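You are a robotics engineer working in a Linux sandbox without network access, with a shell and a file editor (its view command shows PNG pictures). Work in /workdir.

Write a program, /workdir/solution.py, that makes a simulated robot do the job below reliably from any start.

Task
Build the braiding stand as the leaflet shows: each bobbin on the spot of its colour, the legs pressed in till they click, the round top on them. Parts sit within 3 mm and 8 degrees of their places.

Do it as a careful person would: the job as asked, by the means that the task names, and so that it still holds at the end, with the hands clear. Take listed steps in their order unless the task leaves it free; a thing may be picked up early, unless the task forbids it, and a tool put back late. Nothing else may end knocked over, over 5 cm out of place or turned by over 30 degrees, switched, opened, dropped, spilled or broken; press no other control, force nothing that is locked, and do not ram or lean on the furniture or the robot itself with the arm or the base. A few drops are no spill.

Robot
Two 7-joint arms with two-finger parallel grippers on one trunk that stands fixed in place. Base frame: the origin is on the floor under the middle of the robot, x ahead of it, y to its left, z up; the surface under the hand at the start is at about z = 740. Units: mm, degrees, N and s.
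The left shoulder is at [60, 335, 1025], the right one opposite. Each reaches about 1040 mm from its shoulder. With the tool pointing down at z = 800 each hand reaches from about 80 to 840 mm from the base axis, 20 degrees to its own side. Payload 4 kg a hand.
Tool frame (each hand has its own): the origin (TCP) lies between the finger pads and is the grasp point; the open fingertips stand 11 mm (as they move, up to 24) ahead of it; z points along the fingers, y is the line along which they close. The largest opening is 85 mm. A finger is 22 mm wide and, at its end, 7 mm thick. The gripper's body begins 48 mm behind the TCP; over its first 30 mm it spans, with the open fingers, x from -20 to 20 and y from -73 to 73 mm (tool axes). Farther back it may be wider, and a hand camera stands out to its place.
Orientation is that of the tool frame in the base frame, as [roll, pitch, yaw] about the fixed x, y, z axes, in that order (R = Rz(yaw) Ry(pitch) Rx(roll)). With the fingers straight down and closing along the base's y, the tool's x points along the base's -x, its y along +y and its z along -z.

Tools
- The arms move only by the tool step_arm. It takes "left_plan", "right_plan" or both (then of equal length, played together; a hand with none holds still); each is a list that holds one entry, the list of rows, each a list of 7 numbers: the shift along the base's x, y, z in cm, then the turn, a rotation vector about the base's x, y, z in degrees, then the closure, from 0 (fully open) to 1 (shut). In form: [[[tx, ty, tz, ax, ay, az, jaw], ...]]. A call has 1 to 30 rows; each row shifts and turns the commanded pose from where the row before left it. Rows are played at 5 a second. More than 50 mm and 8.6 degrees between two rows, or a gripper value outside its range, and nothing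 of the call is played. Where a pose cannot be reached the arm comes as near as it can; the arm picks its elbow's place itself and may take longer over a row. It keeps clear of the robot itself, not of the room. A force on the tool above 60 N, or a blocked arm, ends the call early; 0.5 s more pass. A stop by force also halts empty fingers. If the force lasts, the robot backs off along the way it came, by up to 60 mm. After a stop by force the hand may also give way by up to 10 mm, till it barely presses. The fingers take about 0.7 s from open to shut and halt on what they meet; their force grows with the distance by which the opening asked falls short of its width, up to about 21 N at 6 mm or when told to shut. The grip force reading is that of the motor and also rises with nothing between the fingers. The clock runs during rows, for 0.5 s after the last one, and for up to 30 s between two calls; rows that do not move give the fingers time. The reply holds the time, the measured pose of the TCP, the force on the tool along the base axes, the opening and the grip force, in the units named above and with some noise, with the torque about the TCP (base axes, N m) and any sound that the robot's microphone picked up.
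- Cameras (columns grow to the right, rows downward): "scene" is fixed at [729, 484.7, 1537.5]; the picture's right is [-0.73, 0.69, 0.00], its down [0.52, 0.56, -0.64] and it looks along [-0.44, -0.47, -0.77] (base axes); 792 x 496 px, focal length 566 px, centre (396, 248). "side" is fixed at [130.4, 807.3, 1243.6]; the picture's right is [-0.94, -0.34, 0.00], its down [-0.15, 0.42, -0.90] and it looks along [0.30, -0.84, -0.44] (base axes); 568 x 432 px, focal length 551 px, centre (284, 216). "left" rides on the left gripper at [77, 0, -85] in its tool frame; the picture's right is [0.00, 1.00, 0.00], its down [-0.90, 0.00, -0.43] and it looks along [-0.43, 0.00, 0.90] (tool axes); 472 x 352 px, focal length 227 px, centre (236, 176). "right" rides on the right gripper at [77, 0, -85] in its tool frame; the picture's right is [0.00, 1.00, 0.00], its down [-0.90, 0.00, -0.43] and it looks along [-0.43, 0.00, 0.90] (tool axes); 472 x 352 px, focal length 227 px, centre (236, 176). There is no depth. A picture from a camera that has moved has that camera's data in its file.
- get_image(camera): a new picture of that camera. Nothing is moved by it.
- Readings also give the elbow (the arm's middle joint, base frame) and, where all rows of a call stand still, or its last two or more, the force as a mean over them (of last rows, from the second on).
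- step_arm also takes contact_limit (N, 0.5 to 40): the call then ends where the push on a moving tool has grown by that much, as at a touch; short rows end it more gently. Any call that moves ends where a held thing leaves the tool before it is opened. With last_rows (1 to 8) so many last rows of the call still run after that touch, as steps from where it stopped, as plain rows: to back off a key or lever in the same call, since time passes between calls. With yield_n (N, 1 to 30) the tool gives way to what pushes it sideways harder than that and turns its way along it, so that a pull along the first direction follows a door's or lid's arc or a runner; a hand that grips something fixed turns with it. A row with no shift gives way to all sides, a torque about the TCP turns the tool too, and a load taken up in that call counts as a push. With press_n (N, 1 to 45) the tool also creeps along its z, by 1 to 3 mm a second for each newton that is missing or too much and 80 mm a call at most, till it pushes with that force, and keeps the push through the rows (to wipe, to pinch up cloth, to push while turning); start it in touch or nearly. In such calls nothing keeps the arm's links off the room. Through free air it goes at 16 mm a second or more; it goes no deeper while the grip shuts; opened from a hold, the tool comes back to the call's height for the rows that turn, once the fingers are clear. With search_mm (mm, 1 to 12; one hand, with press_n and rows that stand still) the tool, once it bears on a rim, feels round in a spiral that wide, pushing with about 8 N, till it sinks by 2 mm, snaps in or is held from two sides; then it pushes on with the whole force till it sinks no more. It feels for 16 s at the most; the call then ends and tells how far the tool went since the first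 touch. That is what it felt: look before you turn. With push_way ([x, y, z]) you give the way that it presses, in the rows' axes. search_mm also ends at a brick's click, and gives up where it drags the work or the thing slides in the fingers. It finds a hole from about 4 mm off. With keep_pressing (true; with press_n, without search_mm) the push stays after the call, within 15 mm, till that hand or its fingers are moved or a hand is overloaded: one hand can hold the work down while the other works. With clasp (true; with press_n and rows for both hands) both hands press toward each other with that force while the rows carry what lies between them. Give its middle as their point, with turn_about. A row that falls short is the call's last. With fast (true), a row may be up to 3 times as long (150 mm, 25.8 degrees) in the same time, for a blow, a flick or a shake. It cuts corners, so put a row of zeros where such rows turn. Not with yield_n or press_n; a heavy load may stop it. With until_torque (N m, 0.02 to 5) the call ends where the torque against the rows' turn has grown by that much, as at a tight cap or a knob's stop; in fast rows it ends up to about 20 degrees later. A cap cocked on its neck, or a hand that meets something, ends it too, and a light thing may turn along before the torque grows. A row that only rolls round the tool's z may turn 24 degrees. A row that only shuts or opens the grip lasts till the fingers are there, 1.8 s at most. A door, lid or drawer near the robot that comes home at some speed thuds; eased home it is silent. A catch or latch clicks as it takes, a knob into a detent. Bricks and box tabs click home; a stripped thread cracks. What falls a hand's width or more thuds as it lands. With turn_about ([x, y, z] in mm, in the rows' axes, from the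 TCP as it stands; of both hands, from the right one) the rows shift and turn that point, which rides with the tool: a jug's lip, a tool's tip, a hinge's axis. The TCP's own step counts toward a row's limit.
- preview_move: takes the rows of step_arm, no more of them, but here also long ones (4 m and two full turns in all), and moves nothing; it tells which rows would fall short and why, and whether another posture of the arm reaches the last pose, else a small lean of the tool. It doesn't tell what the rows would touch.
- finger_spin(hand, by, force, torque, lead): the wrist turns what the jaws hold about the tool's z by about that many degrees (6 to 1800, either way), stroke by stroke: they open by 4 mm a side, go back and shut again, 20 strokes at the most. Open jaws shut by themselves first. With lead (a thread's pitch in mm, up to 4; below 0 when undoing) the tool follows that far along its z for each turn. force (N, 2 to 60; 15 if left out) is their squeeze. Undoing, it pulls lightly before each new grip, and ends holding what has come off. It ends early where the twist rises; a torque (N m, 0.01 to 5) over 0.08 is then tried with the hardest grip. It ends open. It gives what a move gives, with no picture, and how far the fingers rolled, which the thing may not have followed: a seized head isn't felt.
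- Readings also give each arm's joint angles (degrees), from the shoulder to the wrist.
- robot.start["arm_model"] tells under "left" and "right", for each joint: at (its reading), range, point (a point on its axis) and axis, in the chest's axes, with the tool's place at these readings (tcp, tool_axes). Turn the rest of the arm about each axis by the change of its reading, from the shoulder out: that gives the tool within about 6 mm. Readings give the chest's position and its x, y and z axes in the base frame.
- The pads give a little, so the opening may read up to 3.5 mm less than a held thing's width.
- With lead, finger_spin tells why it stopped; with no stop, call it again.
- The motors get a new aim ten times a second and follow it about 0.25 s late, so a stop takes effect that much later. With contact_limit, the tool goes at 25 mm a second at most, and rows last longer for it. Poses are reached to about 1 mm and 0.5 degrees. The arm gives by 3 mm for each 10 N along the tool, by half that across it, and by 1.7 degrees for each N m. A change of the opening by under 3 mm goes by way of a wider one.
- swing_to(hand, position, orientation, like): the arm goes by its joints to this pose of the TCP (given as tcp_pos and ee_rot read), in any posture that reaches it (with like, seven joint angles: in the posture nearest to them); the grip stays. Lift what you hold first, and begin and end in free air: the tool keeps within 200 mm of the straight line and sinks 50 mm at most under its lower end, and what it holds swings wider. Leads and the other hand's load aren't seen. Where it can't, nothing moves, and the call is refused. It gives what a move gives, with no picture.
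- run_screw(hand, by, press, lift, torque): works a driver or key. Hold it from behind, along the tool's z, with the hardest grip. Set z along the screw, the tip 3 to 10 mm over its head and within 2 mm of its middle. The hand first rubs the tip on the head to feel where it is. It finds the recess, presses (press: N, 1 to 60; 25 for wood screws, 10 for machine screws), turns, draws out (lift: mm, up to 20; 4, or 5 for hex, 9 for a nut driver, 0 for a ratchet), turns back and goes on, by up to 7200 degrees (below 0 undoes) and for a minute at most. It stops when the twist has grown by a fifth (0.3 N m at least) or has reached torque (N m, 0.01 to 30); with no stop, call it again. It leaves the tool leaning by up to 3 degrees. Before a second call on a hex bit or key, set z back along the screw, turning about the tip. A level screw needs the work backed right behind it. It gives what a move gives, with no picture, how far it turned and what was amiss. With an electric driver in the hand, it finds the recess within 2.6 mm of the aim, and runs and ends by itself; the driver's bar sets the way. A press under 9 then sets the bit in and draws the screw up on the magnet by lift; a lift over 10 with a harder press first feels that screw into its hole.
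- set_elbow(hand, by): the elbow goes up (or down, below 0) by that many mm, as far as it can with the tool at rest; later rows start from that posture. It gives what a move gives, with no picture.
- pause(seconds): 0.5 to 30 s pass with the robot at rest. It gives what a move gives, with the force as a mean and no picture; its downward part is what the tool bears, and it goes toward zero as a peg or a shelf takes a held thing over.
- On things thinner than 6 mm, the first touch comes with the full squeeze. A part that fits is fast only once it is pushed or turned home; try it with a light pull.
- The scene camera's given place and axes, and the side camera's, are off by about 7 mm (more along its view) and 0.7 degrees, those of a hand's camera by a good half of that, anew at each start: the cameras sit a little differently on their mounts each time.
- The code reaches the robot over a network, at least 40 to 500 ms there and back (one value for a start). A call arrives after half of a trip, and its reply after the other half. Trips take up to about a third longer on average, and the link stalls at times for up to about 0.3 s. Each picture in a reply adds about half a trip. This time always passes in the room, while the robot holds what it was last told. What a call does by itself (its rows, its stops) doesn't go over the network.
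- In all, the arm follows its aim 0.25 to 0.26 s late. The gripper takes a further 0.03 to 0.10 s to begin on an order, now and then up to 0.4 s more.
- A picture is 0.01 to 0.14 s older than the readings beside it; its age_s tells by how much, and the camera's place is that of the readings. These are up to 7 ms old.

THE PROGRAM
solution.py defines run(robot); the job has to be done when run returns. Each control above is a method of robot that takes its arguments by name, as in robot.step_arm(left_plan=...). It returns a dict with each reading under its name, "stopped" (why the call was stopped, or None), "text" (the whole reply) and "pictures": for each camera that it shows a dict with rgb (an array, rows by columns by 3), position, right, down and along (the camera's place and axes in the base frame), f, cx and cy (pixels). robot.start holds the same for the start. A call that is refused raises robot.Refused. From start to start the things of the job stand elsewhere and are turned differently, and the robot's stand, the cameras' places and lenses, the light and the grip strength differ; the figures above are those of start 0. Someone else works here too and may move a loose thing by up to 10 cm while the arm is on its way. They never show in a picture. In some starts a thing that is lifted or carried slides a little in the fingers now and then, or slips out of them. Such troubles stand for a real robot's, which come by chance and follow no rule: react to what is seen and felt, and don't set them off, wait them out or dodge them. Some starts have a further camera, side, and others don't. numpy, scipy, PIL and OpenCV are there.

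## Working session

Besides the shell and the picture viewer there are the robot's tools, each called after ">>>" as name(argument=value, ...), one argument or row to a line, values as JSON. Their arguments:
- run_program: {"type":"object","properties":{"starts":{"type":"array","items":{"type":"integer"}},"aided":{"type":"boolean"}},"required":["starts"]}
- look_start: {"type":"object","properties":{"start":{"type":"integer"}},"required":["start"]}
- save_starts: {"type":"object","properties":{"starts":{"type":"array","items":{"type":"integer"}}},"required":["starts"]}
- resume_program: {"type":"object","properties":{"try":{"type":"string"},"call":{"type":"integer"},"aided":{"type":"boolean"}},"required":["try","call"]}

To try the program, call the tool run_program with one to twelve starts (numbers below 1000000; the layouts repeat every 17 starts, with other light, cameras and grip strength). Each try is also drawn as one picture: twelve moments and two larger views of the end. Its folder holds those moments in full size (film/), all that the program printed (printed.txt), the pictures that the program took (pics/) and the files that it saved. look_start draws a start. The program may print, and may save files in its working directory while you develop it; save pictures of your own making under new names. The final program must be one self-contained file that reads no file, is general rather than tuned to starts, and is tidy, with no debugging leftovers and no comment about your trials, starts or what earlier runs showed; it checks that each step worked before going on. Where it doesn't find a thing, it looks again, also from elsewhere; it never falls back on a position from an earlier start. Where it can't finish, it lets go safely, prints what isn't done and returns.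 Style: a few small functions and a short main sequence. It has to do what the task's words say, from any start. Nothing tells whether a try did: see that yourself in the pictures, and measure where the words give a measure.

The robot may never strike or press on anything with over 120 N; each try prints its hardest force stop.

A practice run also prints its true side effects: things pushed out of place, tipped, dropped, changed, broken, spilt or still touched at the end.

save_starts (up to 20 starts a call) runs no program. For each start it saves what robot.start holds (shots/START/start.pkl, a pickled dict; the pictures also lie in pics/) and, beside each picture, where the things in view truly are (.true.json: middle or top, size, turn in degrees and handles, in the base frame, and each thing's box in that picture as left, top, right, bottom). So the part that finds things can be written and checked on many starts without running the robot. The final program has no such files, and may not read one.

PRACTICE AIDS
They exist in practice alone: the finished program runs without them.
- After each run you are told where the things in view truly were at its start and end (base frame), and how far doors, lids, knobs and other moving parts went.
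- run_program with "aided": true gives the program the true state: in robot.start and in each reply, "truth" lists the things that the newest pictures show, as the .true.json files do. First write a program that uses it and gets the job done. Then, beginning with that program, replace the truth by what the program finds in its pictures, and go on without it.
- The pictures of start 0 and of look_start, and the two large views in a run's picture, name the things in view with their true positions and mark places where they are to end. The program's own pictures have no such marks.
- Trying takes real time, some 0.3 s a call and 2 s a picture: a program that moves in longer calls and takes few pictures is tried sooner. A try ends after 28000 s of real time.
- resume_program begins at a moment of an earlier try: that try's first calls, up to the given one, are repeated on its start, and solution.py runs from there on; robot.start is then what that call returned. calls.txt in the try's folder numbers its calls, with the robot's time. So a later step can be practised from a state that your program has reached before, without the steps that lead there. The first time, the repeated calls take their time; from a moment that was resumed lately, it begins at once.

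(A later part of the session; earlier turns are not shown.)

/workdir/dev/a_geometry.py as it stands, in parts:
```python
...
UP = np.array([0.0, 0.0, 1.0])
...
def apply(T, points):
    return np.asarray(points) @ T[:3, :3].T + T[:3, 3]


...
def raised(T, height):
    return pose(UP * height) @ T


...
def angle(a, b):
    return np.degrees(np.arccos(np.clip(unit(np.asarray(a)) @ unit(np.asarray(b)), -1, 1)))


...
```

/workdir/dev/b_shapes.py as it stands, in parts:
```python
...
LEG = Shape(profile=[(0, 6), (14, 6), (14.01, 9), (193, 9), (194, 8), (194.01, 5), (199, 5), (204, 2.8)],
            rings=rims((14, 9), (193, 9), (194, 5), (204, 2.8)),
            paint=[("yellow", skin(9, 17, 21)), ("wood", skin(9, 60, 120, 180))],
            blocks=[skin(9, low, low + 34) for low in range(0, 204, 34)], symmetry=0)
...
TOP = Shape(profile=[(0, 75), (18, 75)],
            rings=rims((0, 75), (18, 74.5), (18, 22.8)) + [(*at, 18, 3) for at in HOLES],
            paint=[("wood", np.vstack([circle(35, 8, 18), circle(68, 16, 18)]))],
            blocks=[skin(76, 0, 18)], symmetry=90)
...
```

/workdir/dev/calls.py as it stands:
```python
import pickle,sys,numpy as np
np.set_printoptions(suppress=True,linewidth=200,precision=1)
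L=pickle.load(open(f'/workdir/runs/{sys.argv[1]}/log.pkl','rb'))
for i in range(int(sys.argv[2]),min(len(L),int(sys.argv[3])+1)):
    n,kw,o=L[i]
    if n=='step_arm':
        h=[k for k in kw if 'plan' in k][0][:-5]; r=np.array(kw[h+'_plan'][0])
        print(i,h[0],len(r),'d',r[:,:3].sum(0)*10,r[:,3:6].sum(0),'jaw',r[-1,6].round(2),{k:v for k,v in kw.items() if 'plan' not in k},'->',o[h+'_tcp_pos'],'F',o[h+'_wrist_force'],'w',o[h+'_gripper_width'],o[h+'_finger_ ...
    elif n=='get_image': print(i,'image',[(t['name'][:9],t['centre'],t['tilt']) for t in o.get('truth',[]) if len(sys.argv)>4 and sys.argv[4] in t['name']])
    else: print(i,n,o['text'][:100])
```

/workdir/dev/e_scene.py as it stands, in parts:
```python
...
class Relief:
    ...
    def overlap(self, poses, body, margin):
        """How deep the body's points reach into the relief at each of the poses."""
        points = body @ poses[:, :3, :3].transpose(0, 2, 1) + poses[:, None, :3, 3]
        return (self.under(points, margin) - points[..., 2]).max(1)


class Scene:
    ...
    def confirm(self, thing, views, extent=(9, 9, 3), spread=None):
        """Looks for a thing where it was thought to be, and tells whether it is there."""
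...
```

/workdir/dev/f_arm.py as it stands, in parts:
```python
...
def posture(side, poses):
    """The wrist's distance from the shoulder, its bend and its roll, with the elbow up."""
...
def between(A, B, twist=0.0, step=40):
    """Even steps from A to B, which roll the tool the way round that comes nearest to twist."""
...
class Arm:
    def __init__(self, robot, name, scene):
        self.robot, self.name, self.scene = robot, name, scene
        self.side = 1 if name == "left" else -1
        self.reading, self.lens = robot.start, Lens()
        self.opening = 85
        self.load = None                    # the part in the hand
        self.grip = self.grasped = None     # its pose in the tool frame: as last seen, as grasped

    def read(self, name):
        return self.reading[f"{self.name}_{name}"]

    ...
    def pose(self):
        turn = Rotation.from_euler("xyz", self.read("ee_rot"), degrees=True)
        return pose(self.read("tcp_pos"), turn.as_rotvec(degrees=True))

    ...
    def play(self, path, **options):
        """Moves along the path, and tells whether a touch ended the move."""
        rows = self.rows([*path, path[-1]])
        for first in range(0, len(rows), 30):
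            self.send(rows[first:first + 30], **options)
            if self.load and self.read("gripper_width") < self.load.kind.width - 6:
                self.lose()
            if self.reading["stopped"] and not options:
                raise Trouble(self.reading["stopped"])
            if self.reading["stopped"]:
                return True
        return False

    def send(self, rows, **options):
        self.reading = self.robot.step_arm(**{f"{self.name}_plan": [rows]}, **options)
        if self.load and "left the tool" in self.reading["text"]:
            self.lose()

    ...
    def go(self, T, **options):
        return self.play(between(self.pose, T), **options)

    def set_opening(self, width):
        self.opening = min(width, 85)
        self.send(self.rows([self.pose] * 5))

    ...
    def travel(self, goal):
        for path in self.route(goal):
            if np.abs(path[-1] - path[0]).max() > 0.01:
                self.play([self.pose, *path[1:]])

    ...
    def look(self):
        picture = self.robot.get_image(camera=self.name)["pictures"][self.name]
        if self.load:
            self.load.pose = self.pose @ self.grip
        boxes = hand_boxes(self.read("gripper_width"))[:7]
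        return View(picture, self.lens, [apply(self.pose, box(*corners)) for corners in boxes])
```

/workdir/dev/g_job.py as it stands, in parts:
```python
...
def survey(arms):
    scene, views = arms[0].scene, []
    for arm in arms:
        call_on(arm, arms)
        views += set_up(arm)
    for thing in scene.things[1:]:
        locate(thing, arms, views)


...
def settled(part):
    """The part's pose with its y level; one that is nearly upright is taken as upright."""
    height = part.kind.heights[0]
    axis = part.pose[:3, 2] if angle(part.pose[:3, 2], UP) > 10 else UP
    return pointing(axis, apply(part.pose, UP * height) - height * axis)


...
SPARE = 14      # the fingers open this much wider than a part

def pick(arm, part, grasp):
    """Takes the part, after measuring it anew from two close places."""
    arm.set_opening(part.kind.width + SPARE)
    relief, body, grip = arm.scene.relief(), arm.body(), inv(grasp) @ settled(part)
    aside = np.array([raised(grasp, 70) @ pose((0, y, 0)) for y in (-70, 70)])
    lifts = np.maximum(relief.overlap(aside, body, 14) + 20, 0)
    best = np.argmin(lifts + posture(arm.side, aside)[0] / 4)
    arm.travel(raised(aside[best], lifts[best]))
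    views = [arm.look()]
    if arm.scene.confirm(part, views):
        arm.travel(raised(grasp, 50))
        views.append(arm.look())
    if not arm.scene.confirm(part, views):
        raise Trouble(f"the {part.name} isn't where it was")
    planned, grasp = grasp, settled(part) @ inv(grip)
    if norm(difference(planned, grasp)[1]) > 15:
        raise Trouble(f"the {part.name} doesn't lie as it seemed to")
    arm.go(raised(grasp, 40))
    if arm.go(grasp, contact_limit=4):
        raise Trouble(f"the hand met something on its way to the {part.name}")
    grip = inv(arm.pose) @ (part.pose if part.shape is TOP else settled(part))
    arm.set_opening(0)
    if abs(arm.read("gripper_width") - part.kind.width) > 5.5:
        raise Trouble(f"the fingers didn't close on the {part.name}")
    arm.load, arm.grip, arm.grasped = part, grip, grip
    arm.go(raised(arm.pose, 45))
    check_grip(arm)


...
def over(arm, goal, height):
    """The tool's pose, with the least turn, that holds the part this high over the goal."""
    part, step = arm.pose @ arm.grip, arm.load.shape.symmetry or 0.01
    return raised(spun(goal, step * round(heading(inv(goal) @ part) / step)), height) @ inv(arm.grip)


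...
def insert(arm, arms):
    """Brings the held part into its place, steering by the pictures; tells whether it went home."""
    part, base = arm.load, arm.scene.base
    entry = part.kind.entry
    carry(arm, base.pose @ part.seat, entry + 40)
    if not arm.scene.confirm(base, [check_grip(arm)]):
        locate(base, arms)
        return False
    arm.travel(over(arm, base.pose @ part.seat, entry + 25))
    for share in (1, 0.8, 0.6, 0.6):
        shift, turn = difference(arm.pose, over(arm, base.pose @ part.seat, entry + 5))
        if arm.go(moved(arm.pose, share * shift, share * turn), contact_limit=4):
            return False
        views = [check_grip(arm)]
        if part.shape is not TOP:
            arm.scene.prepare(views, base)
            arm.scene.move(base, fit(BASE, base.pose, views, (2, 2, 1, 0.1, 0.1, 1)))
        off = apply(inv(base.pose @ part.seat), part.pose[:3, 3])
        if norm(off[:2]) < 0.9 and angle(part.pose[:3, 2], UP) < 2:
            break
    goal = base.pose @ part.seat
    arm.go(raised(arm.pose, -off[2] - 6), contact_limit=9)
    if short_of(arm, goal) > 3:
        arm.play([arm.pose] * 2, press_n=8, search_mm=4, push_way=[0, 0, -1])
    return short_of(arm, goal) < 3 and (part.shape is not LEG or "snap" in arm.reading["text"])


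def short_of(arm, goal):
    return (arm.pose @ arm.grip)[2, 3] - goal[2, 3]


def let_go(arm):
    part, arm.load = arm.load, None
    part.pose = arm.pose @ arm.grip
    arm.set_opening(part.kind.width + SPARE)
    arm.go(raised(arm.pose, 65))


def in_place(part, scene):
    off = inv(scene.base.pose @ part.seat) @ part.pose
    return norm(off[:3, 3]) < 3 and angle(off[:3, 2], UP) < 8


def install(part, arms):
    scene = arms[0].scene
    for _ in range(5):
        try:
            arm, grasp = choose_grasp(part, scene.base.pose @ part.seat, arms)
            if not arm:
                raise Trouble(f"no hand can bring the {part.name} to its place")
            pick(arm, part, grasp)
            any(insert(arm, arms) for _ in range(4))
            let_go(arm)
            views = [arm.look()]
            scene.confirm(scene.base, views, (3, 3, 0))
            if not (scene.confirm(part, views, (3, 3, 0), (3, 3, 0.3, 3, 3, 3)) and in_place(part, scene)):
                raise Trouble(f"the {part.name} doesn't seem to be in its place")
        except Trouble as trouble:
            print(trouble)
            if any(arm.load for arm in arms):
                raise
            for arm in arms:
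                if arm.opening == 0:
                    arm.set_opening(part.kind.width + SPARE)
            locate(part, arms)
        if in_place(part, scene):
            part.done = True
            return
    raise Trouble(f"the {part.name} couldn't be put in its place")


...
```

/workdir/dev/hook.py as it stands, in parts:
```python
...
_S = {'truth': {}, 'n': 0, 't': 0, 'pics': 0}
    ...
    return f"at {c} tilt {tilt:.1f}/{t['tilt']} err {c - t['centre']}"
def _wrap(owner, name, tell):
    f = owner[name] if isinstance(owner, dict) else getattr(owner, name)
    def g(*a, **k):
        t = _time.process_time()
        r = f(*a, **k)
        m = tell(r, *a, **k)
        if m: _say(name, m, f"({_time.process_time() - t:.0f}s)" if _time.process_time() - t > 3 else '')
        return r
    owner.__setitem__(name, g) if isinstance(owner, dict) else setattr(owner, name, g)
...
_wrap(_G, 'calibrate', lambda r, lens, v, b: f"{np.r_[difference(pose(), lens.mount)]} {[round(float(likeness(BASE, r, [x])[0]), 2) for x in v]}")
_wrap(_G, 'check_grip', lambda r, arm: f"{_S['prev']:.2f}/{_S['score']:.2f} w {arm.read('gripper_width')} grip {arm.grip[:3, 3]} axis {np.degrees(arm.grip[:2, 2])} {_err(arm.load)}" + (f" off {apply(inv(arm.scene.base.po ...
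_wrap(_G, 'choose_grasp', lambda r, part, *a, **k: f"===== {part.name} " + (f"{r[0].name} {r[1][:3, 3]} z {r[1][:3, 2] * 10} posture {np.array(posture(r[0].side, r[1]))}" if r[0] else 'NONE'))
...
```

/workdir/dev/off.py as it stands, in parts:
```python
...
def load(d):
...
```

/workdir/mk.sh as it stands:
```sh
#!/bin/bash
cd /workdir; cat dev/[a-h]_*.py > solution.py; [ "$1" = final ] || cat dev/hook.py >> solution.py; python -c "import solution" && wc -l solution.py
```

```bash
cd /workdir && head -45 runs/011_start7/trace.txt; python dev/calls.py 011_start0 40 100 | cut -c1-230
```

```text
[10 18s p4] find base True 0.87 at [406.2 -44.9 777. ] tilt 0.0/0 err [-3.8  0.1  4. ] 
[21 38s p8] calibrate [-0.3  0.1  8.5 -0.2  0.2 -0.1] [0.91, 0.88, 0.93, 0.88] 
[30 55s p12] find base True 0.81 at [406.7 -43.1 771.3] tilt 0.0/0 err [-3.3  1.9 -1.7] 
[40 73s p16] calibrate [-2.4  2.  -0.9 -0.   0.  -0.2] [0.86, 0.82, 0.89, 0.86] 
[40 73s p16] find board True 0.59 at [387.  -45.2 754.8] tilt 0.2/0 err [-3.  -0.2 -1.2] 
[40 73s p16] find leaflet True 0.75 at [589.    2.2 876. ] tilt 0.0/0 err [-94.   -6.8   3. ] 
[40 73s p16] find round top True 0.77 at [ 455.7 -290.4  770.5] tilt 1.2/0 err [ 0.7 -0.4 -2.5] 
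[40 73s p16] find leg 1 True 0.73 at [409.5 214.5 860.7] tilt 0.3/0 err [-0.5 -0.5  0.7] 
[40 73s p16] find leg 2 True 0.72 at [479.4 154.4 860.3] tilt 0.3/0 err [-0.6 -0.6  0.3] 
[40 73s p16] find leg 3 True 0.69 at [409.5 154.6 860.4] tilt 0.2/0 err [-0.5 -0.4  0.4] 
[40 73s p16] find leg 4 True 0.75 at [479.1 214.5 859.9] tilt 0.4/0 err [-0.9 -0.5 -0.1] 
[40 73s p16] find red bobbin True 0.68 at [ 379.4 -400.3  771.4] tilt 4.7/0 err [ 1.4 -1.3  0.4] (4s)
[40 73s p16] find green bobbin True 0.73 at [ 332.7 -186.2  771.5] tilt 3.1/0 err [ 0.7 -1.2  0.5] (4s)
[40 73s p16] find yellow bobbin True 0.65 at [439.4 300.7 772.3] tilt 1.0/0 err [-0.6 -0.3  1.3] (5s)
[40 73s p16] find blue bobbin True 0.59 at [324.9 280.9 771.9] tilt 2.9/0 err [-0.1 -0.1  0.9] (5s)
[40 73s p16] find counterweight True 0.60 at [ 268.1 -141.6  775.3] tilt 0.7/0 err [ 0.1 -0.6 -0.7] (4s)
[42 73s p16] choose_grasp ===== counterweight left [ 268.1 -141.6  785.3] z [  0.   0. -10.] posture [524.8  44.4 113.6] 
[45 109s p17] confirm counterweight True 0.70 at [ 268.5 -142.4  772.3] tilt 0.4/0 err [ 0.5 -1.4 -3.7] 
[48 112s p18] confirm counterweight True 0.79 at [ 267.9 -141.7  774.2] tilt 0.4/0 err [-0.1 -0.7 -1.8] 
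[53 120s p19] check_grip 0.70/0.65 w 28.1 grip [-0.1 -1.  33.7] axis [0.2 0.1] at [ 267.9 -142.2  818.6] tilt 0.1/0 err [-0.1 -1.2 -1.4] off [-141.6  -97.3   31.1] 
[56 123s p20] check_grip 0.57/0.54 w 28.1 grip [ 0.3 -0.3 33.9] axis [ 0. -0.] at [409.  -45.5 836.3] tilt 0.1/0 err [-0.  -0.5 -1.7] off [-0.7 -0.3 48.7] 
[56 123s p20] confirm base True 0.89 at [409.5 -45.4 772.3] tilt 0.0/0 err [-0.5 -0.4 -0.7] 
[59 126s p21] check_grip 0.58/0.62 w 28.1 grip [ 0.4 -0.3 33.9] axis [-0.3  0.2] at [409.7 -45.5 801.1] tilt 0.2/1 err [ 0.7 -0.5 -1.9] off [ 0.2 -0.  13.8] 
[60 129s p21]    > stopped in row 2 (left hand): touch {'contact_limit': 9} [[-0.4, 1.7, 0.4]]
[60 129s p21] insert True short -1.1 
[63 132s p22] confirm base True 0.90 at [409.5 -45.4 772.5] tilt 0.0/0 err [-0.5 -0.4 -0.5] 
[63 132s p22] confirm counterweight True 0.74 at [409.9 -46.  786.4] tilt 1.1/0 err [-0.1 -0.  -1.6] 
[66 138s p22] choose_grasp ===== red bobbin right [ 379.5 -400.5  778.4] z [ -0.  -0. -10.] posture [ 332.2   19.7 -101.6] 
[69 143s p23] confirm red bobbin True 0.73 at [ 378.5 -399.3  773.2] tilt 6.0/0 err [ 0.5 -0.3  2.2] 
[72 147s p24] confirm red bobbin True 0.72 at [ 378.3 -399.   773.4] tilt 5.4/0 err [ 0.3 -0.   2.4] 
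[77 154s p25] check_grip 0.78/0.83 w 34.7 grip [-0.1  0.6 26.2] axis [ 0.5 -0.4] at [ 380.  -398.6  818.1] tilt 0.6/0 err [ 1.  -0.6  2.1] off [  41.4 -353.4   27.8] 
[80 158s p26] check_grip 0.76/0.81 w 34.7 grip [-0.7 -0.2 25.7] axis [ 0.7 -0.2] at [340.  -46.3 853.2] tilt 0.2/0 err [-0.  -0.3  3.2] off [ 0.6 -1.  62.8] 
[80 158s p26] confirm base True 0.83 at [411.1 -45.7 774.2] tilt 0.0/0 err [ 1.1 -0.7  1.2] 
[83 162s p27] check_grip 0.75/0.82 w 34.7 grip [-0.8  0.2 25.6] axis [ 0.8 -0.2] at [341.3 -45.9 819.9] tilt 0.3/0 err [0.3 0.1 2.9] off [ 0.3  0.  27.8] 
[84 165s p27]    > stopped in row 2 (right hand): touch {'contact_limit': 9} [[-0.1, -0.3, 1.0]]
[84 165s p27] insert True short 2.1 
[87 168s p28] confirm base True 0.81 at [410.9 -45.8 774. ] tilt 0.0/0 err [ 0.9 -0.8  1. ] 
[87 168s p28] confirm red bobbin True 0.61 at [340.8 -45.8 794.2] tilt 0.5/0 err [ 0.8 -0.8  3.2] 
[90 174s p28] choose_grasp ===== green bobbin left [ 332.8 -186.3  778.5] z [  0.   0. -10.] posture [591.8  53.1  57.6] 
[93 181s p29] confirm green bobbin True 0.76 at [ 331.8 -185.5  771.4] tilt 1.1/0 err [-0.2 -0.5  0.4] 
[96 184s p30] confirm green bobbin True 0.80 at [ 331.6 -185.6  771.5] tilt 0.8/0 err [-0.4 -0.6  0.5] 
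[101 192s p31] check_grip 0.74/0.77 w 35.8 grip [-0.  -0.1 26.9] axis [ 0.1 -0.4] at [ 332.1 -186.6  816.1] tilt 0.1/0 err [ 0.1 -1.6  0.1] off [ -79.1 -210.6   24.1] 
[105 197s p32] check_grip 0.76/0.79 w 35.8 grip [-0.5  0.1 26.6] axis [ 0.2 -0.3] at [410.   25.4 853.9] tilt 0.1/0 err [ 0.  -0.6  0.9] off [-0.7  1.3 61.8] 
[105 197s p32] confirm base True 0.89 at [409.8 -45.1 772.9] tilt 0.0/0 err [-0.2 -0.1 -0.1] 
[108 201s p33] check_grip 0.79/0.79 w 35.8 grip [-0.5 -0.2 26.5] axis [ 0.1 -0.2] at [409.   24.8 818.6] tilt 0.1/0 err [ 0.  -1.2  0.6] off [-0.8 -0.  27.6] 
40 l 22 d [-50.7 -71.   37.8] [  32.1  -10.1 -144.6] jaw 0.0 {} -> [357.5, -30.2, 1057.3] F [-0.3, -0.1, -0.6] w 85.3 0.2 t 81.4  []
41 image []
42 preview_move every row is in reach
43 preview_move every row is in reach
44 l 4 d [0. 0. 0.] [0. 0. 0.] jaw 0.51 {} -> [357.5, -30.2, 1057.4] F [-0.8, -0.8, 0.4] w 42.2 0.0 t 111.2  []
45 l 8 d [-117.3   46.1 -201. ] [-12.2  11.5  31.8] jaw 0.51 {} -> [241.9, 15.3, 856.2] F [0.4, -0.9, -0.4] w 42.2 0.0 t 113.7  []
46 image []
47 l 3 d [ 16.5 -67.  -16.2] [-0.1  0.3 -0. ] jaw 0.51 {} -> [255.5, -53.8, 839.3] F [-0.1, -0.2, -0.8] w 42.2 0.0 t 116.1  []
48 l 2 d [ 2.9  2.1 -2.9] [-0.3 -0.1 -0. ] jaw 0.51 {} -> [259.2, -51.2, 836.9] F [0.4, -1.2, -1.2] w 42.2 0.0 t 117.4  []
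49 image []
50 l 2 d [  0.1  -0.6 -11. ] [-0.2 -0.1 -0. ] jaw 0.51 {} -> [259.0, -50.3, 825.6] F [0.1, 0.1, -0.1] w 42.2 0.1 t 119.5  []
51 l 2 d [  0.3  -1.5 -39.7] [ 0.4  0.  -0. ] jaw 0.51 {'contact_limit': 4} -> [259.3, -51.5, 787.7] F [0.2, -0.4, 0.7] w 42.2 0.0 t 122.3  []
52 l 4 d [0. 0. 0.] [0. 0. 0.] jaw 1.0 {} -> [259.2, -51.5, 787.7] F [0.1, 0.5, -0.1] w 27.5 20.8 t 124.4  []
53 l 3 d [ 0.  0. 45.] [ 0. -0.  0.] jaw 1.0 {} -> [259.7, -51.3, 832.0] F [0.2, -0.4, -2.0] w 27.5 20.7 t 126.0  []
54 image []
55 preview_move every row is in reach
56 l 2 d [ 0.  0. 18.] [ 0. -0.  0.] jaw 1.0 {} -> [260.3, -51.1, 850.5] F [0.0, 0.5, -1.0] w 27.5 21.4 t 128.7  []
57 l 8 d [150.1  55.8  -0.5] [ 0.2  0.1 45.4] jaw 1.0 {} -> [410.9, 4.3, 849.1] F [-0.5, 0.6, -1.9] w 27.5 20.9 t 131.3  []
58 l 2 d [-0.5  0.4 -1.1] [-0.2  0.1  0.2] jaw 1.0 {} -> [410.7, 4.1, 847.5] F [0.4, 1.0, -2.3] w 27.5 20.5 t 132.6  []
59 image []
60 l 2 d [ -0.1   1.5 -13.9] [ 0.1 -0.  -0. ] jaw 1.0 {} -> [410.8, 5.4, 834.7] F [0.2, 0.3, -0.9] w 27.5 21.0 t 134.9  []
61 l 2 d [ -0.2   0.2 -21.1] [ 0.1 -0.  -0. ] jaw 1.0 {'contact_limit': 4} -> [410.6, 6.8, 813.4] F [0.4, -0.6, -1.7] w 27.5 20.9 t 136.9  []
62 image []
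63 l 3 d [ 2.6  4.4 -3. ] [-8.8  4.8 -0.3] jaw 1.0 {'contact_limit': 4} -> [413.4, 9.9, 809.9] F [0.5, 0.1, -1.5] w 27.5 20.9 t 139.3  []
64 image []
65 l 2 d [1.3 2.3 0.2] [-1.1  0.6 -0. ] jaw 1.0 {'contact_limit': 4} -> [413.6, 12.5, 810.0] F [-0.2, -0.1, -1.7] w 27.5 21.1 t 141.6  []
66 image []
67 l 2 d [-1.7 -3.5  1.6] [ 5.2 -2.8 -0.1] jaw 1.0 {'contact_limit': 4} -> [412.5, 9.6, 812.2] F [-1.0, -0.3, -1.9] w 27.5 20.5 t 143.8  []
68 image []
69 l 2 d [  0.    0.  -18.4] [0. 0. 0.] jaw 1.0 {'contact_limit': 9} -> [411.9, 9.0, 799.3] F [-0.3, -0.2, -1.2] w 27.5 21.6 t 146.6 stopped in row 2 (left hand): the force on the tool changed by as much []
70 l 4 d [0. 0. 0.] [0. 0. 0.] jaw 0.51 {} -> [412.1, 8.9, 799.8] F [0.8, 0.5, -0.8] w 42.1 0.1 t 148.6  []
71 l 3 d [ 0.  0. 65.] [ 0. -0. -0.] jaw 0.51 {} -> [412.8, 8.6, 866.1] F [0.2, -0.5, 0.3] w 42.1 0.2 t 150.1  []
72 image []
73 preview_move every row is in reach
74 preview_move every row is in reach
75 l 4 d [0. 0. 0.] [0. 0. 0.] jaw 0.41 {} -> [412.7, 8.6, 865.7] F [0.0, 0.0, -0.1] w 50.2 0.0 t 154.9  []
76 l 12 d [-167.3 -338.1  -14.5] [-9.6  2.  29.9] jaw 0.41 {} -> [244.9, -328.6, 849.5] F [-0.2, 0.5, -0.1] w 50.2 0.0 t 158.3  []
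77 image []
78 l 4 d [70.5 -0.9 -9.5] [-0.2  0.2  0.2] jaw 0.41 {} -> [316.0, -330.0, 840.9] F [-0.5, 0.4, -0.6] w 50.2 0.0 t 160.8  []
79 l 2 d [-0.6  0.5 -9.7] [ 0.  -0.  -0.4] jaw 0.41 {} -> [315.2, -329.6, 831.4] F [1.0, -0.1, -1.2] w 50.2 0.0 t 162.2  []
80 image []
81 l 2 d [-2.3 -0.1 -9.4] [ 0.1 -0.   0.1] jaw 0.41 {} -> [312.4, -329.9, 821.0] F [-0.2, -0.7, -0.1] w 50.2 0.0 t 164.3  []
82 l 2 d [  0.5   0.2 -39. ] [-0.  -0.   0.1] jaw 0.41 {'contact_limit': 4} -> [312.2, -329.9, 781.6] F [-0.6, -0.3, -0.3] w 50.2 0.0 t 167.0  []
83 l 4 d [0. 0. 0.] [0. 0. 0.] jaw 1.0 {} -> [312.2, -330.1, 781.5] F [-0.4, 0.1, 0.5] w 35.3 21.4 t 169.2  []
84 l 3 d [ 0.  0. 45.] [0. 0. 0.] jaw 1.0 {} -> [312.3, -329.2, 826.9] F [0.4, 0.5, -1.0] w 35.3 21.0 t 170.7  []
85 image []
86 preview_move every row is in reach
87 l 11 d [ 29.9 335.9  35.9] [  0.5   0.3 -44.5] jaw 1.0 {} -> [343.7, 7.6, 863.9] F [0.0, 0.6, 0.4] w 35.3 20.8 t 175.2  []
88 image []
89 l 2 d [ -1.4  -0.4 -16.8] [-0.2  0.   0. ] jaw 1.0 {} -> [341.9, 6.3, 846.6] F [0.0, 1.0, -0.6] w 35.3 20.9 t 177.4  []
90 l 2 d [  0.4   0.9 -19.5] [-0.2  0.   0. ] jaw 1.0 {'contact_limit': 4} -> [342.2, 7.7, 826.7] F [0.6, 0.2, -0.4] w 35.3 20.7 t 179.3  []
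91 image []
92 l 2 d [  0.    0.  -32.5] [0. 0. 0.] jaw 1.0 {'contact_limit': 9} -> [342.2, 7.5, 801.4] F [-0.1, 1.2, 1.2] w 35.3 20.4 t 182.8 stopped in row 2 (left hand): the force on the tool changed by as much []
93 l 4 d [0. 0. 0.] [0. 0. 0.] jaw 0.41 {} -> [342.2, 7.5, 801.4] F [0.1, -0.1, 0.4] w 49.9 0.1 t 184.7  []
94 l 3 d [ 0.  0. 65.] [0. 0. 0.] jaw 0.41 {} -> [341.9, 6.1, 865.3] F [0.4, 0.4, -0.5] w 49.9 0.0 t 186.2  []
95 image []
96 preview_move every row is in reach
97 preview_move every row is in reach
98 l 4 d [0. 0. 0.] [0. 0. 0.] jaw 0.41 {} -> [342.0, 6.0, 865.3] F [-0.1, -0.1, 0.4] w 49.9 0.1 t 191.0  []
99 l 7 d [-115.7 -151.4  -15.6] [  9.7 -11.9 -15.4] jaw 0.41 {} -> [226.4, -143.8, 851.2] F [0.1, -0.7, -0.2] w 49.9 0.0 t 193.4  []
100 image []
```

```bash
cd /workdir && python - <<'E'
import re
def sub(f,a,b):
    s=open(f).read(); assert a in s,(f,a); open(f,'w').write(s.replace(a,b))
f='dev/f_arm.py'
sub(f,'''        rows = self.rows([*path, path[-1]])
''','''        path = [path[0], *(T for A, B in zip(path, path[1:]) for T in between(A, B)[1:])]
        rows = self.rows([*path, path[-1]])
''')
sub(f,'''        if self.load and "left the tool" in self.reading["text"]:
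''','''        self.clicked |= "snap" in self.reading["text"]
        if self.load and "left the tool" in self.reading["text"]:
''')
sub(f,'''        self.opening = 85
''','''        self.opening, self.clicked = 85, False
''')
g='dev/g_job.py'
sub(g,'''def pick(arm, part, grasp):
    """Takes the part, after measuring it anew from two close places."""
    arm.set_opening(part.kind.width + SPARE)
    relief, body, grip = arm.scene.relief(), arm.body(), inv(grasp) @ settled(part)
    aside = np.array([raised(grasp, 70) @ pose((0, y, 0)) for y in (-70, 70)])
    lifts = np.maximum(relief.overlap(aside, body, 14) + 20, 0)
    best = np.argmin(lifts + posture(arm.side, aside)[0] / 4)
    arm.travel(raised(aside[best], lifts[best]))
    views = [arm.look()]
''','''def view_beside(arm, T):
    """A picture from a little to the side of this pose, which together with one from there tells distance."""
    aside = np.array([T @ pose((0, y, 0)) for y in (-70, 70)])
    lifts = np.maximum(arm.scene.relief(arm.load).overlap(aside, arm.body(), 14) + 20, 0)
    best = np.argmin(lifts + posture(arm.side, aside)[0] / 4)
    arm.travel(raised(aside[best], lifts[best]))
    return arm.look()


def pick(arm, part, grasp):
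    """Takes the part, after measuring it anew from two close places."""
    arm.set_opening(part.kind.width + SPARE)
    grip = inv(grasp) @ settled(part)
    views = [view_beside(arm, raised(grasp, 70))]
''')
sub(g,'''    arm.load, arm.grip, arm.grasped = part, grip, grip
    arm.go(raised(arm.pose, 45))
''','''    arm.load, arm.grip, arm.grasped, arm.clicked = part, grip, grip, False
    arm.go(raised(arm.pose, 45))
''')
sub(g,'''    return short_of(arm, goal) < 3 and (part.shape is not LEG or "snap" in arm.reading["text"])
''','''    if part.shape is LEG and not arm.clicked and short_of(arm, goal) < 6:
        arm.play([arm.pose] * 6, press_n=18, push_way=[0, 0, -1])
    return arm.clicked if part.shape is LEG else short_of(arm, goal) < 4
''')
sub(g,'''    return norm(off[:3, 3]) < 3 and angle(off[:3, 2], UP) < 8
''','''    return norm(off[:2, 3]) < 4 and abs(off[2, 3]) < 4.5 and angle(off[:3, 2], UP) < 8
''')
sub(g,'''            views = [arm.look()]
            scene.confirm(scene.base, views, (3, 3, 0))
            if not (scene.confirm(part, views, (3, 3, 0), (3, 3, 0.3, 3, 3, 3)) and in_place(part, scene)):
''','''            views = [arm.look(), view_beside(arm, arm.pose)]
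            if part.shape is not TOP:
                scene.confirm(scene.base, views, (3, 3, 0))
            if not (scene.confirm(part, views, (3, 3, 6), (3, 3, 3, 3, 3, 3)) and in_place(part, scene)):
''')
sub(g,'''            if any(arm.load for arm in arms):
                raise
''','''            for arm in arms:
                if arm.load:
                    arm.travel(over(arm, origin, 30))
                    arm.go(over(arm, origin, -3), contact_limit=4)
                    let_go(arm)
''')
sub(g,'''            pick(arm, part, grasp)
''','''            origin = settled(part)
            pick(arm, part, grasp)
''')
h='dev/hook.py'
sub(h,'''def _wrap(owner''','''def _inhand(arm):
    c = apply(arm.load.pose, arm.load.shape.middle)
    tt = [t for t in _S['truth'] if arm.load.name.split()[0] in t['name']]
    return f"TRUE {apply(inv(arm.pose), min(tt, key=lambda t: norm(c - t['centre']))['centre'])}" if tt else ''
def _wrap(owner''')
sub(h,'''w {arm.read('gripper_width')} grip {arm.grip[:3, 3]} axis''','''w {arm.read('gripper_width')} grip {apply(arm.grip, arm.load.shape.middle)} {_inhand(arm)} axis''')
E
./mk.sh
```

```text
1083 solution.py
```

>>> run_program(
  starts=[1,2,3,4,5,6,7,8],
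  aided=true,
)

```text
start 1: the program ran to its end; ended at 514 s after 363 calls; force stops 0; side effects: none; picture: runs/012_start1/film.png
truly, at the start (base frame, mm): round braiding top middle [555.0, -290.0, 773.0], turned -90.0 degrees; red silk bobbin middle [378.0, -454.0, 758.0], turned -177.0 degrees; blue silk bobbin middle [664.0, 221.0, 759.0], turned 169.0 degrees; yellow silk bobbin middle [371.0, 167.0, 771.0], turned -79.0 degrees; green silk bobbin middle [424.0, -291.0, 771.0], turned -127.0 degrees; brass counterweight middle [508.0, 95.0, 776.0], turned 18.0 degrees; stand leg middle [510.0, 215.0, 860.0], turned -90.0 degrees; stand leg middle [510.0, 155.0, 860.0], turned -90.0 degrees; stand leg middle [580.0, 215.0, 860.0], turned -90.0 degrees; stand leg middle [580.0, 155.0, 860.0], turned -90.0 degrees; braiding stand base middle [510.0, -45.0, 773.0], turned -90.0 degrees; braiding stand board middle [490.0, -45.0, 756.0], turned -90.0 degrees
truly, at the end (base frame, mm): round braiding top middle [510.0, -45.0, 961.0], turned 0.0 degrees; red silk bobbin middle [440.0, -45.0, 791.0], turned 115.0 degrees; blue silk bobbin middle [510.0, -115.0, 791.0], turned 121.0 degrees; yellow silk bobbin middle [580.0, -46.0, 791.0], turned -124.0 degrees; green silk bobbin middle [510.0, 25.0, 791.0], turned -114.0 degrees; brass counterweight middle [511.0, -46.0, 788.0], turned 18.0 degrees; stand leg middle [469.0, -3.0, 860.0], turned -151.0 degrees; stand leg middle [468.0, -87.0, 860.0], turned -120.0 degrees; stand leg middle [553.0, -3.0, 860.0], turned -101.0 degrees; stand leg middle [552.0, -87.0, 860.0], turned -120.0 degrees
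the leg 4 isn't seen in the fingers
not done: []

start 2: the program ran to its end; ended at 528 s after 392 calls; force stops 0; side effects: none; picture: runs/012_start2/film.png
truly, at the start (base frame, mm): round braiding top middle [605.0, -290.0, 773.0], turned -90.0 degrees; red silk bobbin middle [390.0, -187.0, 771.0], turned 6.0 degrees; blue silk bobbin middle [408.0, 309.0, 771.0], turned -180.0 degrees; yellow silk bobbin middle [526.0, 298.0, 771.0], turned 64.0 degrees; green silk bobbin middle [452.0, -289.0, 771.0], turned 165.0 degrees; brass counterweight middle [352.0, -21.0, 754.0], turned -90.0 degrees; stand leg middle [560.0, 215.0, 860.0], turned -90.0 degrees; stand leg middle [560.0, 155.0, 860.0], turned -90.0 degrees; stand leg middle [630.0, 215.0, 860.0], turned -90.0 degrees; stand leg middle [630.0, 155.0, 860.0], turned -90.0 degrees; braiding stand base middle [560.0, -45.0, 773.0], turned -90.0 degrees; braiding stand board middle [540.0, -45.0, 756.0], turned -90.0 degrees
truly, at the end (base frame, mm): round braiding top middle [559.0, -44.0, 961.0], turned -90.0 degrees; red silk bobbin middle [489.0, -44.0, 791.0], turned 22.0 degrees; blue silk bobbin middle [559.0, -114.0, 791.0], turned 123.0 degrees; yellow silk bobbin middle [630.0, -44.0, 791.0], turned 14.0 degrees; green silk bobbin middle [559.0, 25.0, 791.0], turned -180.0 degrees; brass counterweight middle [560.0, -44.0, 788.0], turned 144.0 degrees; stand leg middle [517.0, -2.0, 860.0], turned -120.0 degrees; stand leg middle [517.0, -86.0, 860.0], turned -134.0 degrees; stand leg middle [601.0, -2.0, 860.0], turned -120.0 degrees; stand leg middle [601.0, -86.0, 860.0], turned -165.0 degrees
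the leg 2 doesn't seem to be in its place
the leg 2 isn't where it was
no hand can bring the leg 2 to its place
no hand can bring the leg 2 to its place
no hand can bring the leg 2 to its place
not done: []

start 3: the program ran to its end; ended at 464 s after 345 calls; force stops 0; side effects: none; picture: runs/012_start3/film.png
truly, at the start (base frame, mm): round braiding top middle [455.0, -340.0, 773.0], turned -90.0 degrees; red silk bobbin middle [269.0, -501.0, 758.0], turned -178.0 degrees; blue silk bobbin middle [267.0, -116.0, 771.0], turned 97.0 degrees; yellow silk bobbin middle [251.0, 99.0, 771.0], turned -66.0 degrees; green silk bobbin middle [271.0, -36.0, 771.0], turned -17.0 degrees; brass counterweight middle [312.0, -405.0, 776.0], turned -86.0 degrees; stand leg middle [410.0, 165.0, 860.0], turned -90.0 degrees; stand leg middle [410.0, 105.0, 860.0], turned -90.0 degrees; stand leg middle [480.0, 165.0, 860.0], turned -90.0 degrees; stand leg middle [480.0, 105.0, 860.0], turned -90.0 degrees; braiding stand base middle [410.0, -95.0, 773.0], turned -90.0 degrees; braiding stand leaflet middle [698.0, -107.0, 873.0], turned -95.0 degrees; braiding stand board middle [390.0, -95.0, 756.0], turned -90.0 degrees
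truly, at the end (base frame, mm): round braiding top middle [410.0, -95.0, 961.0], turned -1.0 degrees; red silk bobbin middle [340.0, -95.0, 791.0], turned 38.0 degrees; blue silk bobbin middle [409.0, -165.0, 791.0], turned 90.0 degrees; yellow silk bobbin middle [480.0, -96.0, 791.0], turned -143.0 degrees; green silk bobbin middle [410.0, -25.0, 791.0], turned -2.0 degrees; brass counterweight middle [410.0, -95.0, 788.0], turned -72.0 degrees; stand leg middle [368.0, -53.0, 860.0], turned -120.0 degrees; stand leg middle [368.0, -137.0, 860.0], turned -120.0 degrees; stand leg middle [452.0, -53.0, 860.0], turned -121.0 degrees; stand leg middle [452.0, -137.0, 860.0], turned -105.0 degrees
not done: []

start 4: the program ran to its end; ended at 732 s after 514 calls; force stops 0; side effects: none; picture: runs/012_start4/film.png
truly, at the start (base frame, mm): round braiding top middle [455.0, -340.0, 773.0], turned -90.0 degrees; red silk bobbin middle [299.0, -342.0, 771.0], turned 66.0 degrees; blue silk bobbin middle [497.0, 225.0, 771.0], turned -150.0 degrees; yellow silk bobbin middle [280.0, -110.0, 771.0], turned 9.0 degrees; green silk bobbin middle [433.0, -229.0, 771.0], turned -71.0 degrees; brass counterweight middle [259.0, 32.0, 776.0], turned -35.0 degrees; stand leg middle [410.0, 165.0, 860.0], turned -90.0 degrees; stand leg middle [410.0, 105.0, 860.0], turned -90.0 degrees; stand leg middle [480.0, 165.0, 860.0], turned -90.0 degrees; stand leg middle [480.0, 105.0, 860.0], turned -90.0 degrees; braiding stand leaflet middle [683.0, -179.0, 873.0], turned -92.0 degrees; braiding stand base middle [410.0, -95.0, 773.0], turned -90.0 degrees; braiding stand board middle [390.0, -95.0, 756.0], turned -90.0 degrees
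truly, at the end (base frame, mm): round braiding top middle [455.0, -340.0, 773.0], turned -90.0 degrees; red silk bobbin middle [327.0, 44.0, 791.0], turned -79.0 degrees; blue silk bobbin middle [260.0, -29.0, 791.0], turned 104.0 degrees; yellow silk bobbin middle [333.0, -96.0, 791.0], turned -49.0 degrees; green silk bobbin middle [400.0, -23.0, 791.0], turned -102.0 degrees; brass counterweight middle [334.0, -6.0, 786.0], turned -133.0 degrees; stand leg middle [371.0, 18.0, 860.0], turned 152.0 degrees; stand leg middle [287.0, 15.0, 860.0], turned 152.0 degrees; stand leg middle [374.0, -66.0, 860.0], turned 151.0 degrees; stand leg middle [314.0, 512.0, 749.0], turned -133.0 degrees
the leg 3 doesn't seem to be in its place
the leg 3 slipped out of the fingers
the base is nowhere to be seen
the base is nowhere to be seen
the hand met something on its way to the leg 3
the leg 3 couldn't be put in its place
not done: ['leg 3', 'round top']

start 5: the program ran to its end; ended at 356 s after 230 calls; force stops 0; side effects: none; picture: runs/012_start5/film.png
truly, at the start (base frame, mm): round braiding top middle [505.0, -290.0, 773.0], turned -90.0 degrees; red silk bobbin middle [313.0, -426.0, 759.0], turned 75.0 degrees; blue silk bobbin middle [617.0, 254.0, 763.0], turned 123.0 degrees; yellow silk bobbin middle [341.0, 179.0, 771.0], turned -105.0 degrees; green silk bobbin middle [380.0, -267.0, 771.0], turned -152.0 degrees; brass counterweight middle [313.0, -66.0, 776.0], turned -36.0 degrees; stand leg middle [460.0, 215.0, 860.0], turned -90.0 degrees; stand leg middle [460.0, 155.0, 860.0], turned -90.0 degrees; stand leg middle [530.0, 215.0, 860.0], turned -90.0 degrees; stand leg middle [530.0, 155.0, 860.0], turned -90.0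 degrees; braiding stand base middle [460.0, -45.0, 773.0], turned -90.0 degrees; braiding stand board middle [440.0, -45.0, 756.0], turned -90.0 degrees
truly, at the end (base frame, mm): round braiding top middle [505.0, -290.0, 773.0], turned -90.0 degrees; red silk bobbin middle [389.0, -45.0, 791.0], turned 120.0 degrees; blue silk bobbin middle [617.0, 254.0, 763.0], turned 123.0 degrees; yellow silk bobbin middle [530.0, -44.0, 791.0], turned -149.0 degrees; green silk bobbin middle [460.0, 25.0, 791.0], turned -122.0 degrees; brass counterweight middle [460.0, -45.0, 788.0], turned 10.0 degrees; stand leg middle [460.0, 215.0, 860.0], turned -90.0 degrees; stand leg middle [460.0, 155.0, 860.0], turned -90.0 degrees; stand leg middle [530.0, 215.0, 860.0], turned -90.0 degrees; stand leg middle [530.0, 155.0, 860.0], turned -90.0 degrees
the blue bobbin isn't where it was
the blue bobbin isn't where it was
the blue bobbin isn't where it was
the blue bobbin isn't where it was
the blue bobbin isn't where it was
the blue bobbin couldn't be put in its place
not done: ['blue bobbin', 'leg 1', 'leg 2', 'leg 3', 'leg 4', 'round top']

start 6: the program ran to its end; ended at 519 s after 373 calls; force stops 0; side effects: none; picture: runs/012_start6/film.png
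truly, at the start (base frame, mm): round braiding top middle [555.0, -190.0, 773.0], turned -90.0 degrees; red silk bobbin middle [443.0, -238.0, 771.0], turned -19.0 degrees; blue silk bobbin middle [493.0, 402.0, 771.0], turned 22.0 degrees; yellow silk bobbin middle [427.0, 312.0, 771.0], turned -13.0 degrees; green silk bobbin middle [435.0, -323.0, 759.0], turned -9.0 degrees; brass counterweight middle [387.0, -171.0, 776.0], turned -38.0 degrees; stand leg middle [510.0, 315.0, 860.0], turned -90.0 degrees; stand leg middle [510.0, 255.0, 860.0], turned -90.0 degrees; stand leg middle [580.0, 315.0, 860.0], turned -90.0 degrees; stand leg middle [580.0, 255.0, 860.0], turned -90.0 degrees; braiding stand base middle [510.0, 55.0, 773.0], turned -90.0 degrees; braiding stand board middle [490.0, 55.0, 756.0], turned -90.0 degrees; braiding stand leaflet middle [789.0, 87.0, 873.0], turned -97.0 degrees
truly, at the end (base frame, mm): round braiding top middle [511.0, 55.0, 961.0], turned -90.0 degrees; red silk bobbin middle [441.0, 55.0, 791.0], turned 10.0 degrees; blue silk bobbin middle [511.0, -15.0, 791.0], turned -8.0 degrees; yellow silk bobbin middle [581.0, 54.0, 791.0], turned -58.0 degrees; green silk bobbin middle [511.0, 124.0, 791.0], turned 47.0 degrees; brass counterweight middle [511.0, 55.0, 788.0], turned -23.0 degrees; stand leg middle [469.0, 97.0, 860.0], turned -109.0 degrees; stand leg middle [469.0, 13.0, 860.0], turned -135.0 degrees; stand leg middle [553.0, 97.0, 860.0], turned -120.0 degrees; stand leg middle [553.0, 13.0, 860.0], turned -120.0 degrees
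the hand met something on its way to the green bobbin
the hand met something on its way to the green bobbin
not done: []

start 7: the program ran to its end; ended at 585 s after 364 calls; force stops 0; side effects: none; picture: runs/012_start7/film.png
truly, at the start (base frame, mm): round braiding top middle [455.0, -290.0, 773.0], turned -90.0 degrees; red silk bobbin middle [378.0, -399.0, 771.0], turned -78.0 degrees; blue silk bobbin middle [325.0, 281.0, 771.0], turned -26.0 degrees; yellow silk bobbin middle [440.0, 301.0, 771.0], turned -179.0 degrees; green silk bobbin middle [332.0, -185.0, 771.0], turned 36.0 degrees; brass counterweight middle [268.0, -141.0, 776.0], turned -72.0 degrees; stand leg middle [410.0, 215.0, 860.0], turned -90.0 degrees; stand leg middle [410.0, 155.0, 860.0], turned -90.0 degrees; stand leg middle [480.0, 215.0, 860.0], turned -90.0 degrees; stand leg middle [480.0, 155.0, 860.0], turned -90.0 degrees; braiding stand leaflet middle [683.0, 9.0, 873.0], turned -86.0 degrees; braiding stand base middle [410.0, -45.0, 773.0], turned -90.0 degrees; braiding stand board middle [390.0, -45.0, 756.0], turned -90.0 degrees
truly, at the end (base frame, mm): round braiding top middle [408.0, -40.0, 961.0], turned -95.0 degrees; red silk bobbin middle [339.0, -32.0, 791.0], turned -39.0 degrees; blue silk bobbin middle [403.0, -109.0, 791.0], turned -77.0 degrees; yellow silk bobbin middle [478.0, -46.0, 791.0], turned 131.0 degrees; green silk bobbin middle [415.0, 30.0, 791.0], turned 76.0 degrees; brass counterweight middle [409.0, -40.0, 788.0], turned -39.0 degrees; stand leg middle [371.0, 6.0, 860.0], turned -125.0 degrees; stand leg middle [363.0, -77.0, 860.0], turned -125.0 degrees; stand leg middle [454.0, -1.0, 860.0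], turned -126.0 degrees; stand leg middle [447.0, -85.0, 860.0], turned -125.0 degrees
the round top doesn't seem to be in its place
not done: []

start 8: the program ran to its end; ended at 453 s after 328 calls; force stops 0; side effects: none; picture: runs/012_start8/film.png
truly, at the start (base frame, mm): round braiding top middle [505.0, -290.0, 773.0], turned -90.0 degrees; red silk bobbin middle [291.0, -108.0, 771.0], turned 162.0 degrees; blue silk bobbin middle [641.0, 280.0, 758.0], turned 88.0 degrees; yellow silk bobbin middle [298.0, 123.0, 771.0], turned -43.0 degrees; green silk bobbin middle [293.0, 56.0, 771.0], turned -6.0 degrees; brass counterweight middle [363.0, 155.0, 776.0], turned -73.0 degrees; stand leg middle [460.0, 215.0, 860.0], turned -90.0 degrees; stand leg middle [460.0, 155.0, 860.0], turned -90.0 degrees; stand leg middle [530.0, 215.0, 860.0], turned -90.0 degrees; stand leg middle [530.0, 155.0, 860.0], turned -90.0 degrees; braiding stand base middle [460.0, -45.0, 773.0], turned -90.0 degrees; braiding stand board middle [440.0, -45.0, 756.0], turned -90.0 degrees; braiding stand leaflet middle [740.0, 2.0, 873.0], turned -91.0 degrees
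truly, at the end (base frame, mm): round braiding top middle [460.0, -45.0, 961.0], turned -90.0 degrees; red silk bobbin middle [390.0, -46.0, 791.0], turned -153.0 degrees; blue silk bobbin middle [459.0, -115.0, 791.0], turned -43.0 degrees; yellow silk bobbin middle [530.0, -47.0, 791.0], turned -89.0 degrees; green silk bobbin middle [460.0, 24.0, 791.0], turned -51.0 degrees; brass counterweight middle [461.0, -46.0, 788.0], turned -118.0 degrees; stand leg middle [419.0, -3.0, 860.0], turned -120.0 degrees; stand leg middle [418.0, -87.0, 860.0], turned -105.0 degrees; stand leg middle [503.0, -4.0, 860.0], turned -120.0 degrees; stand leg middle [502.0, -88.0, 860.0], turned -105.0 degrees
not done: []
```

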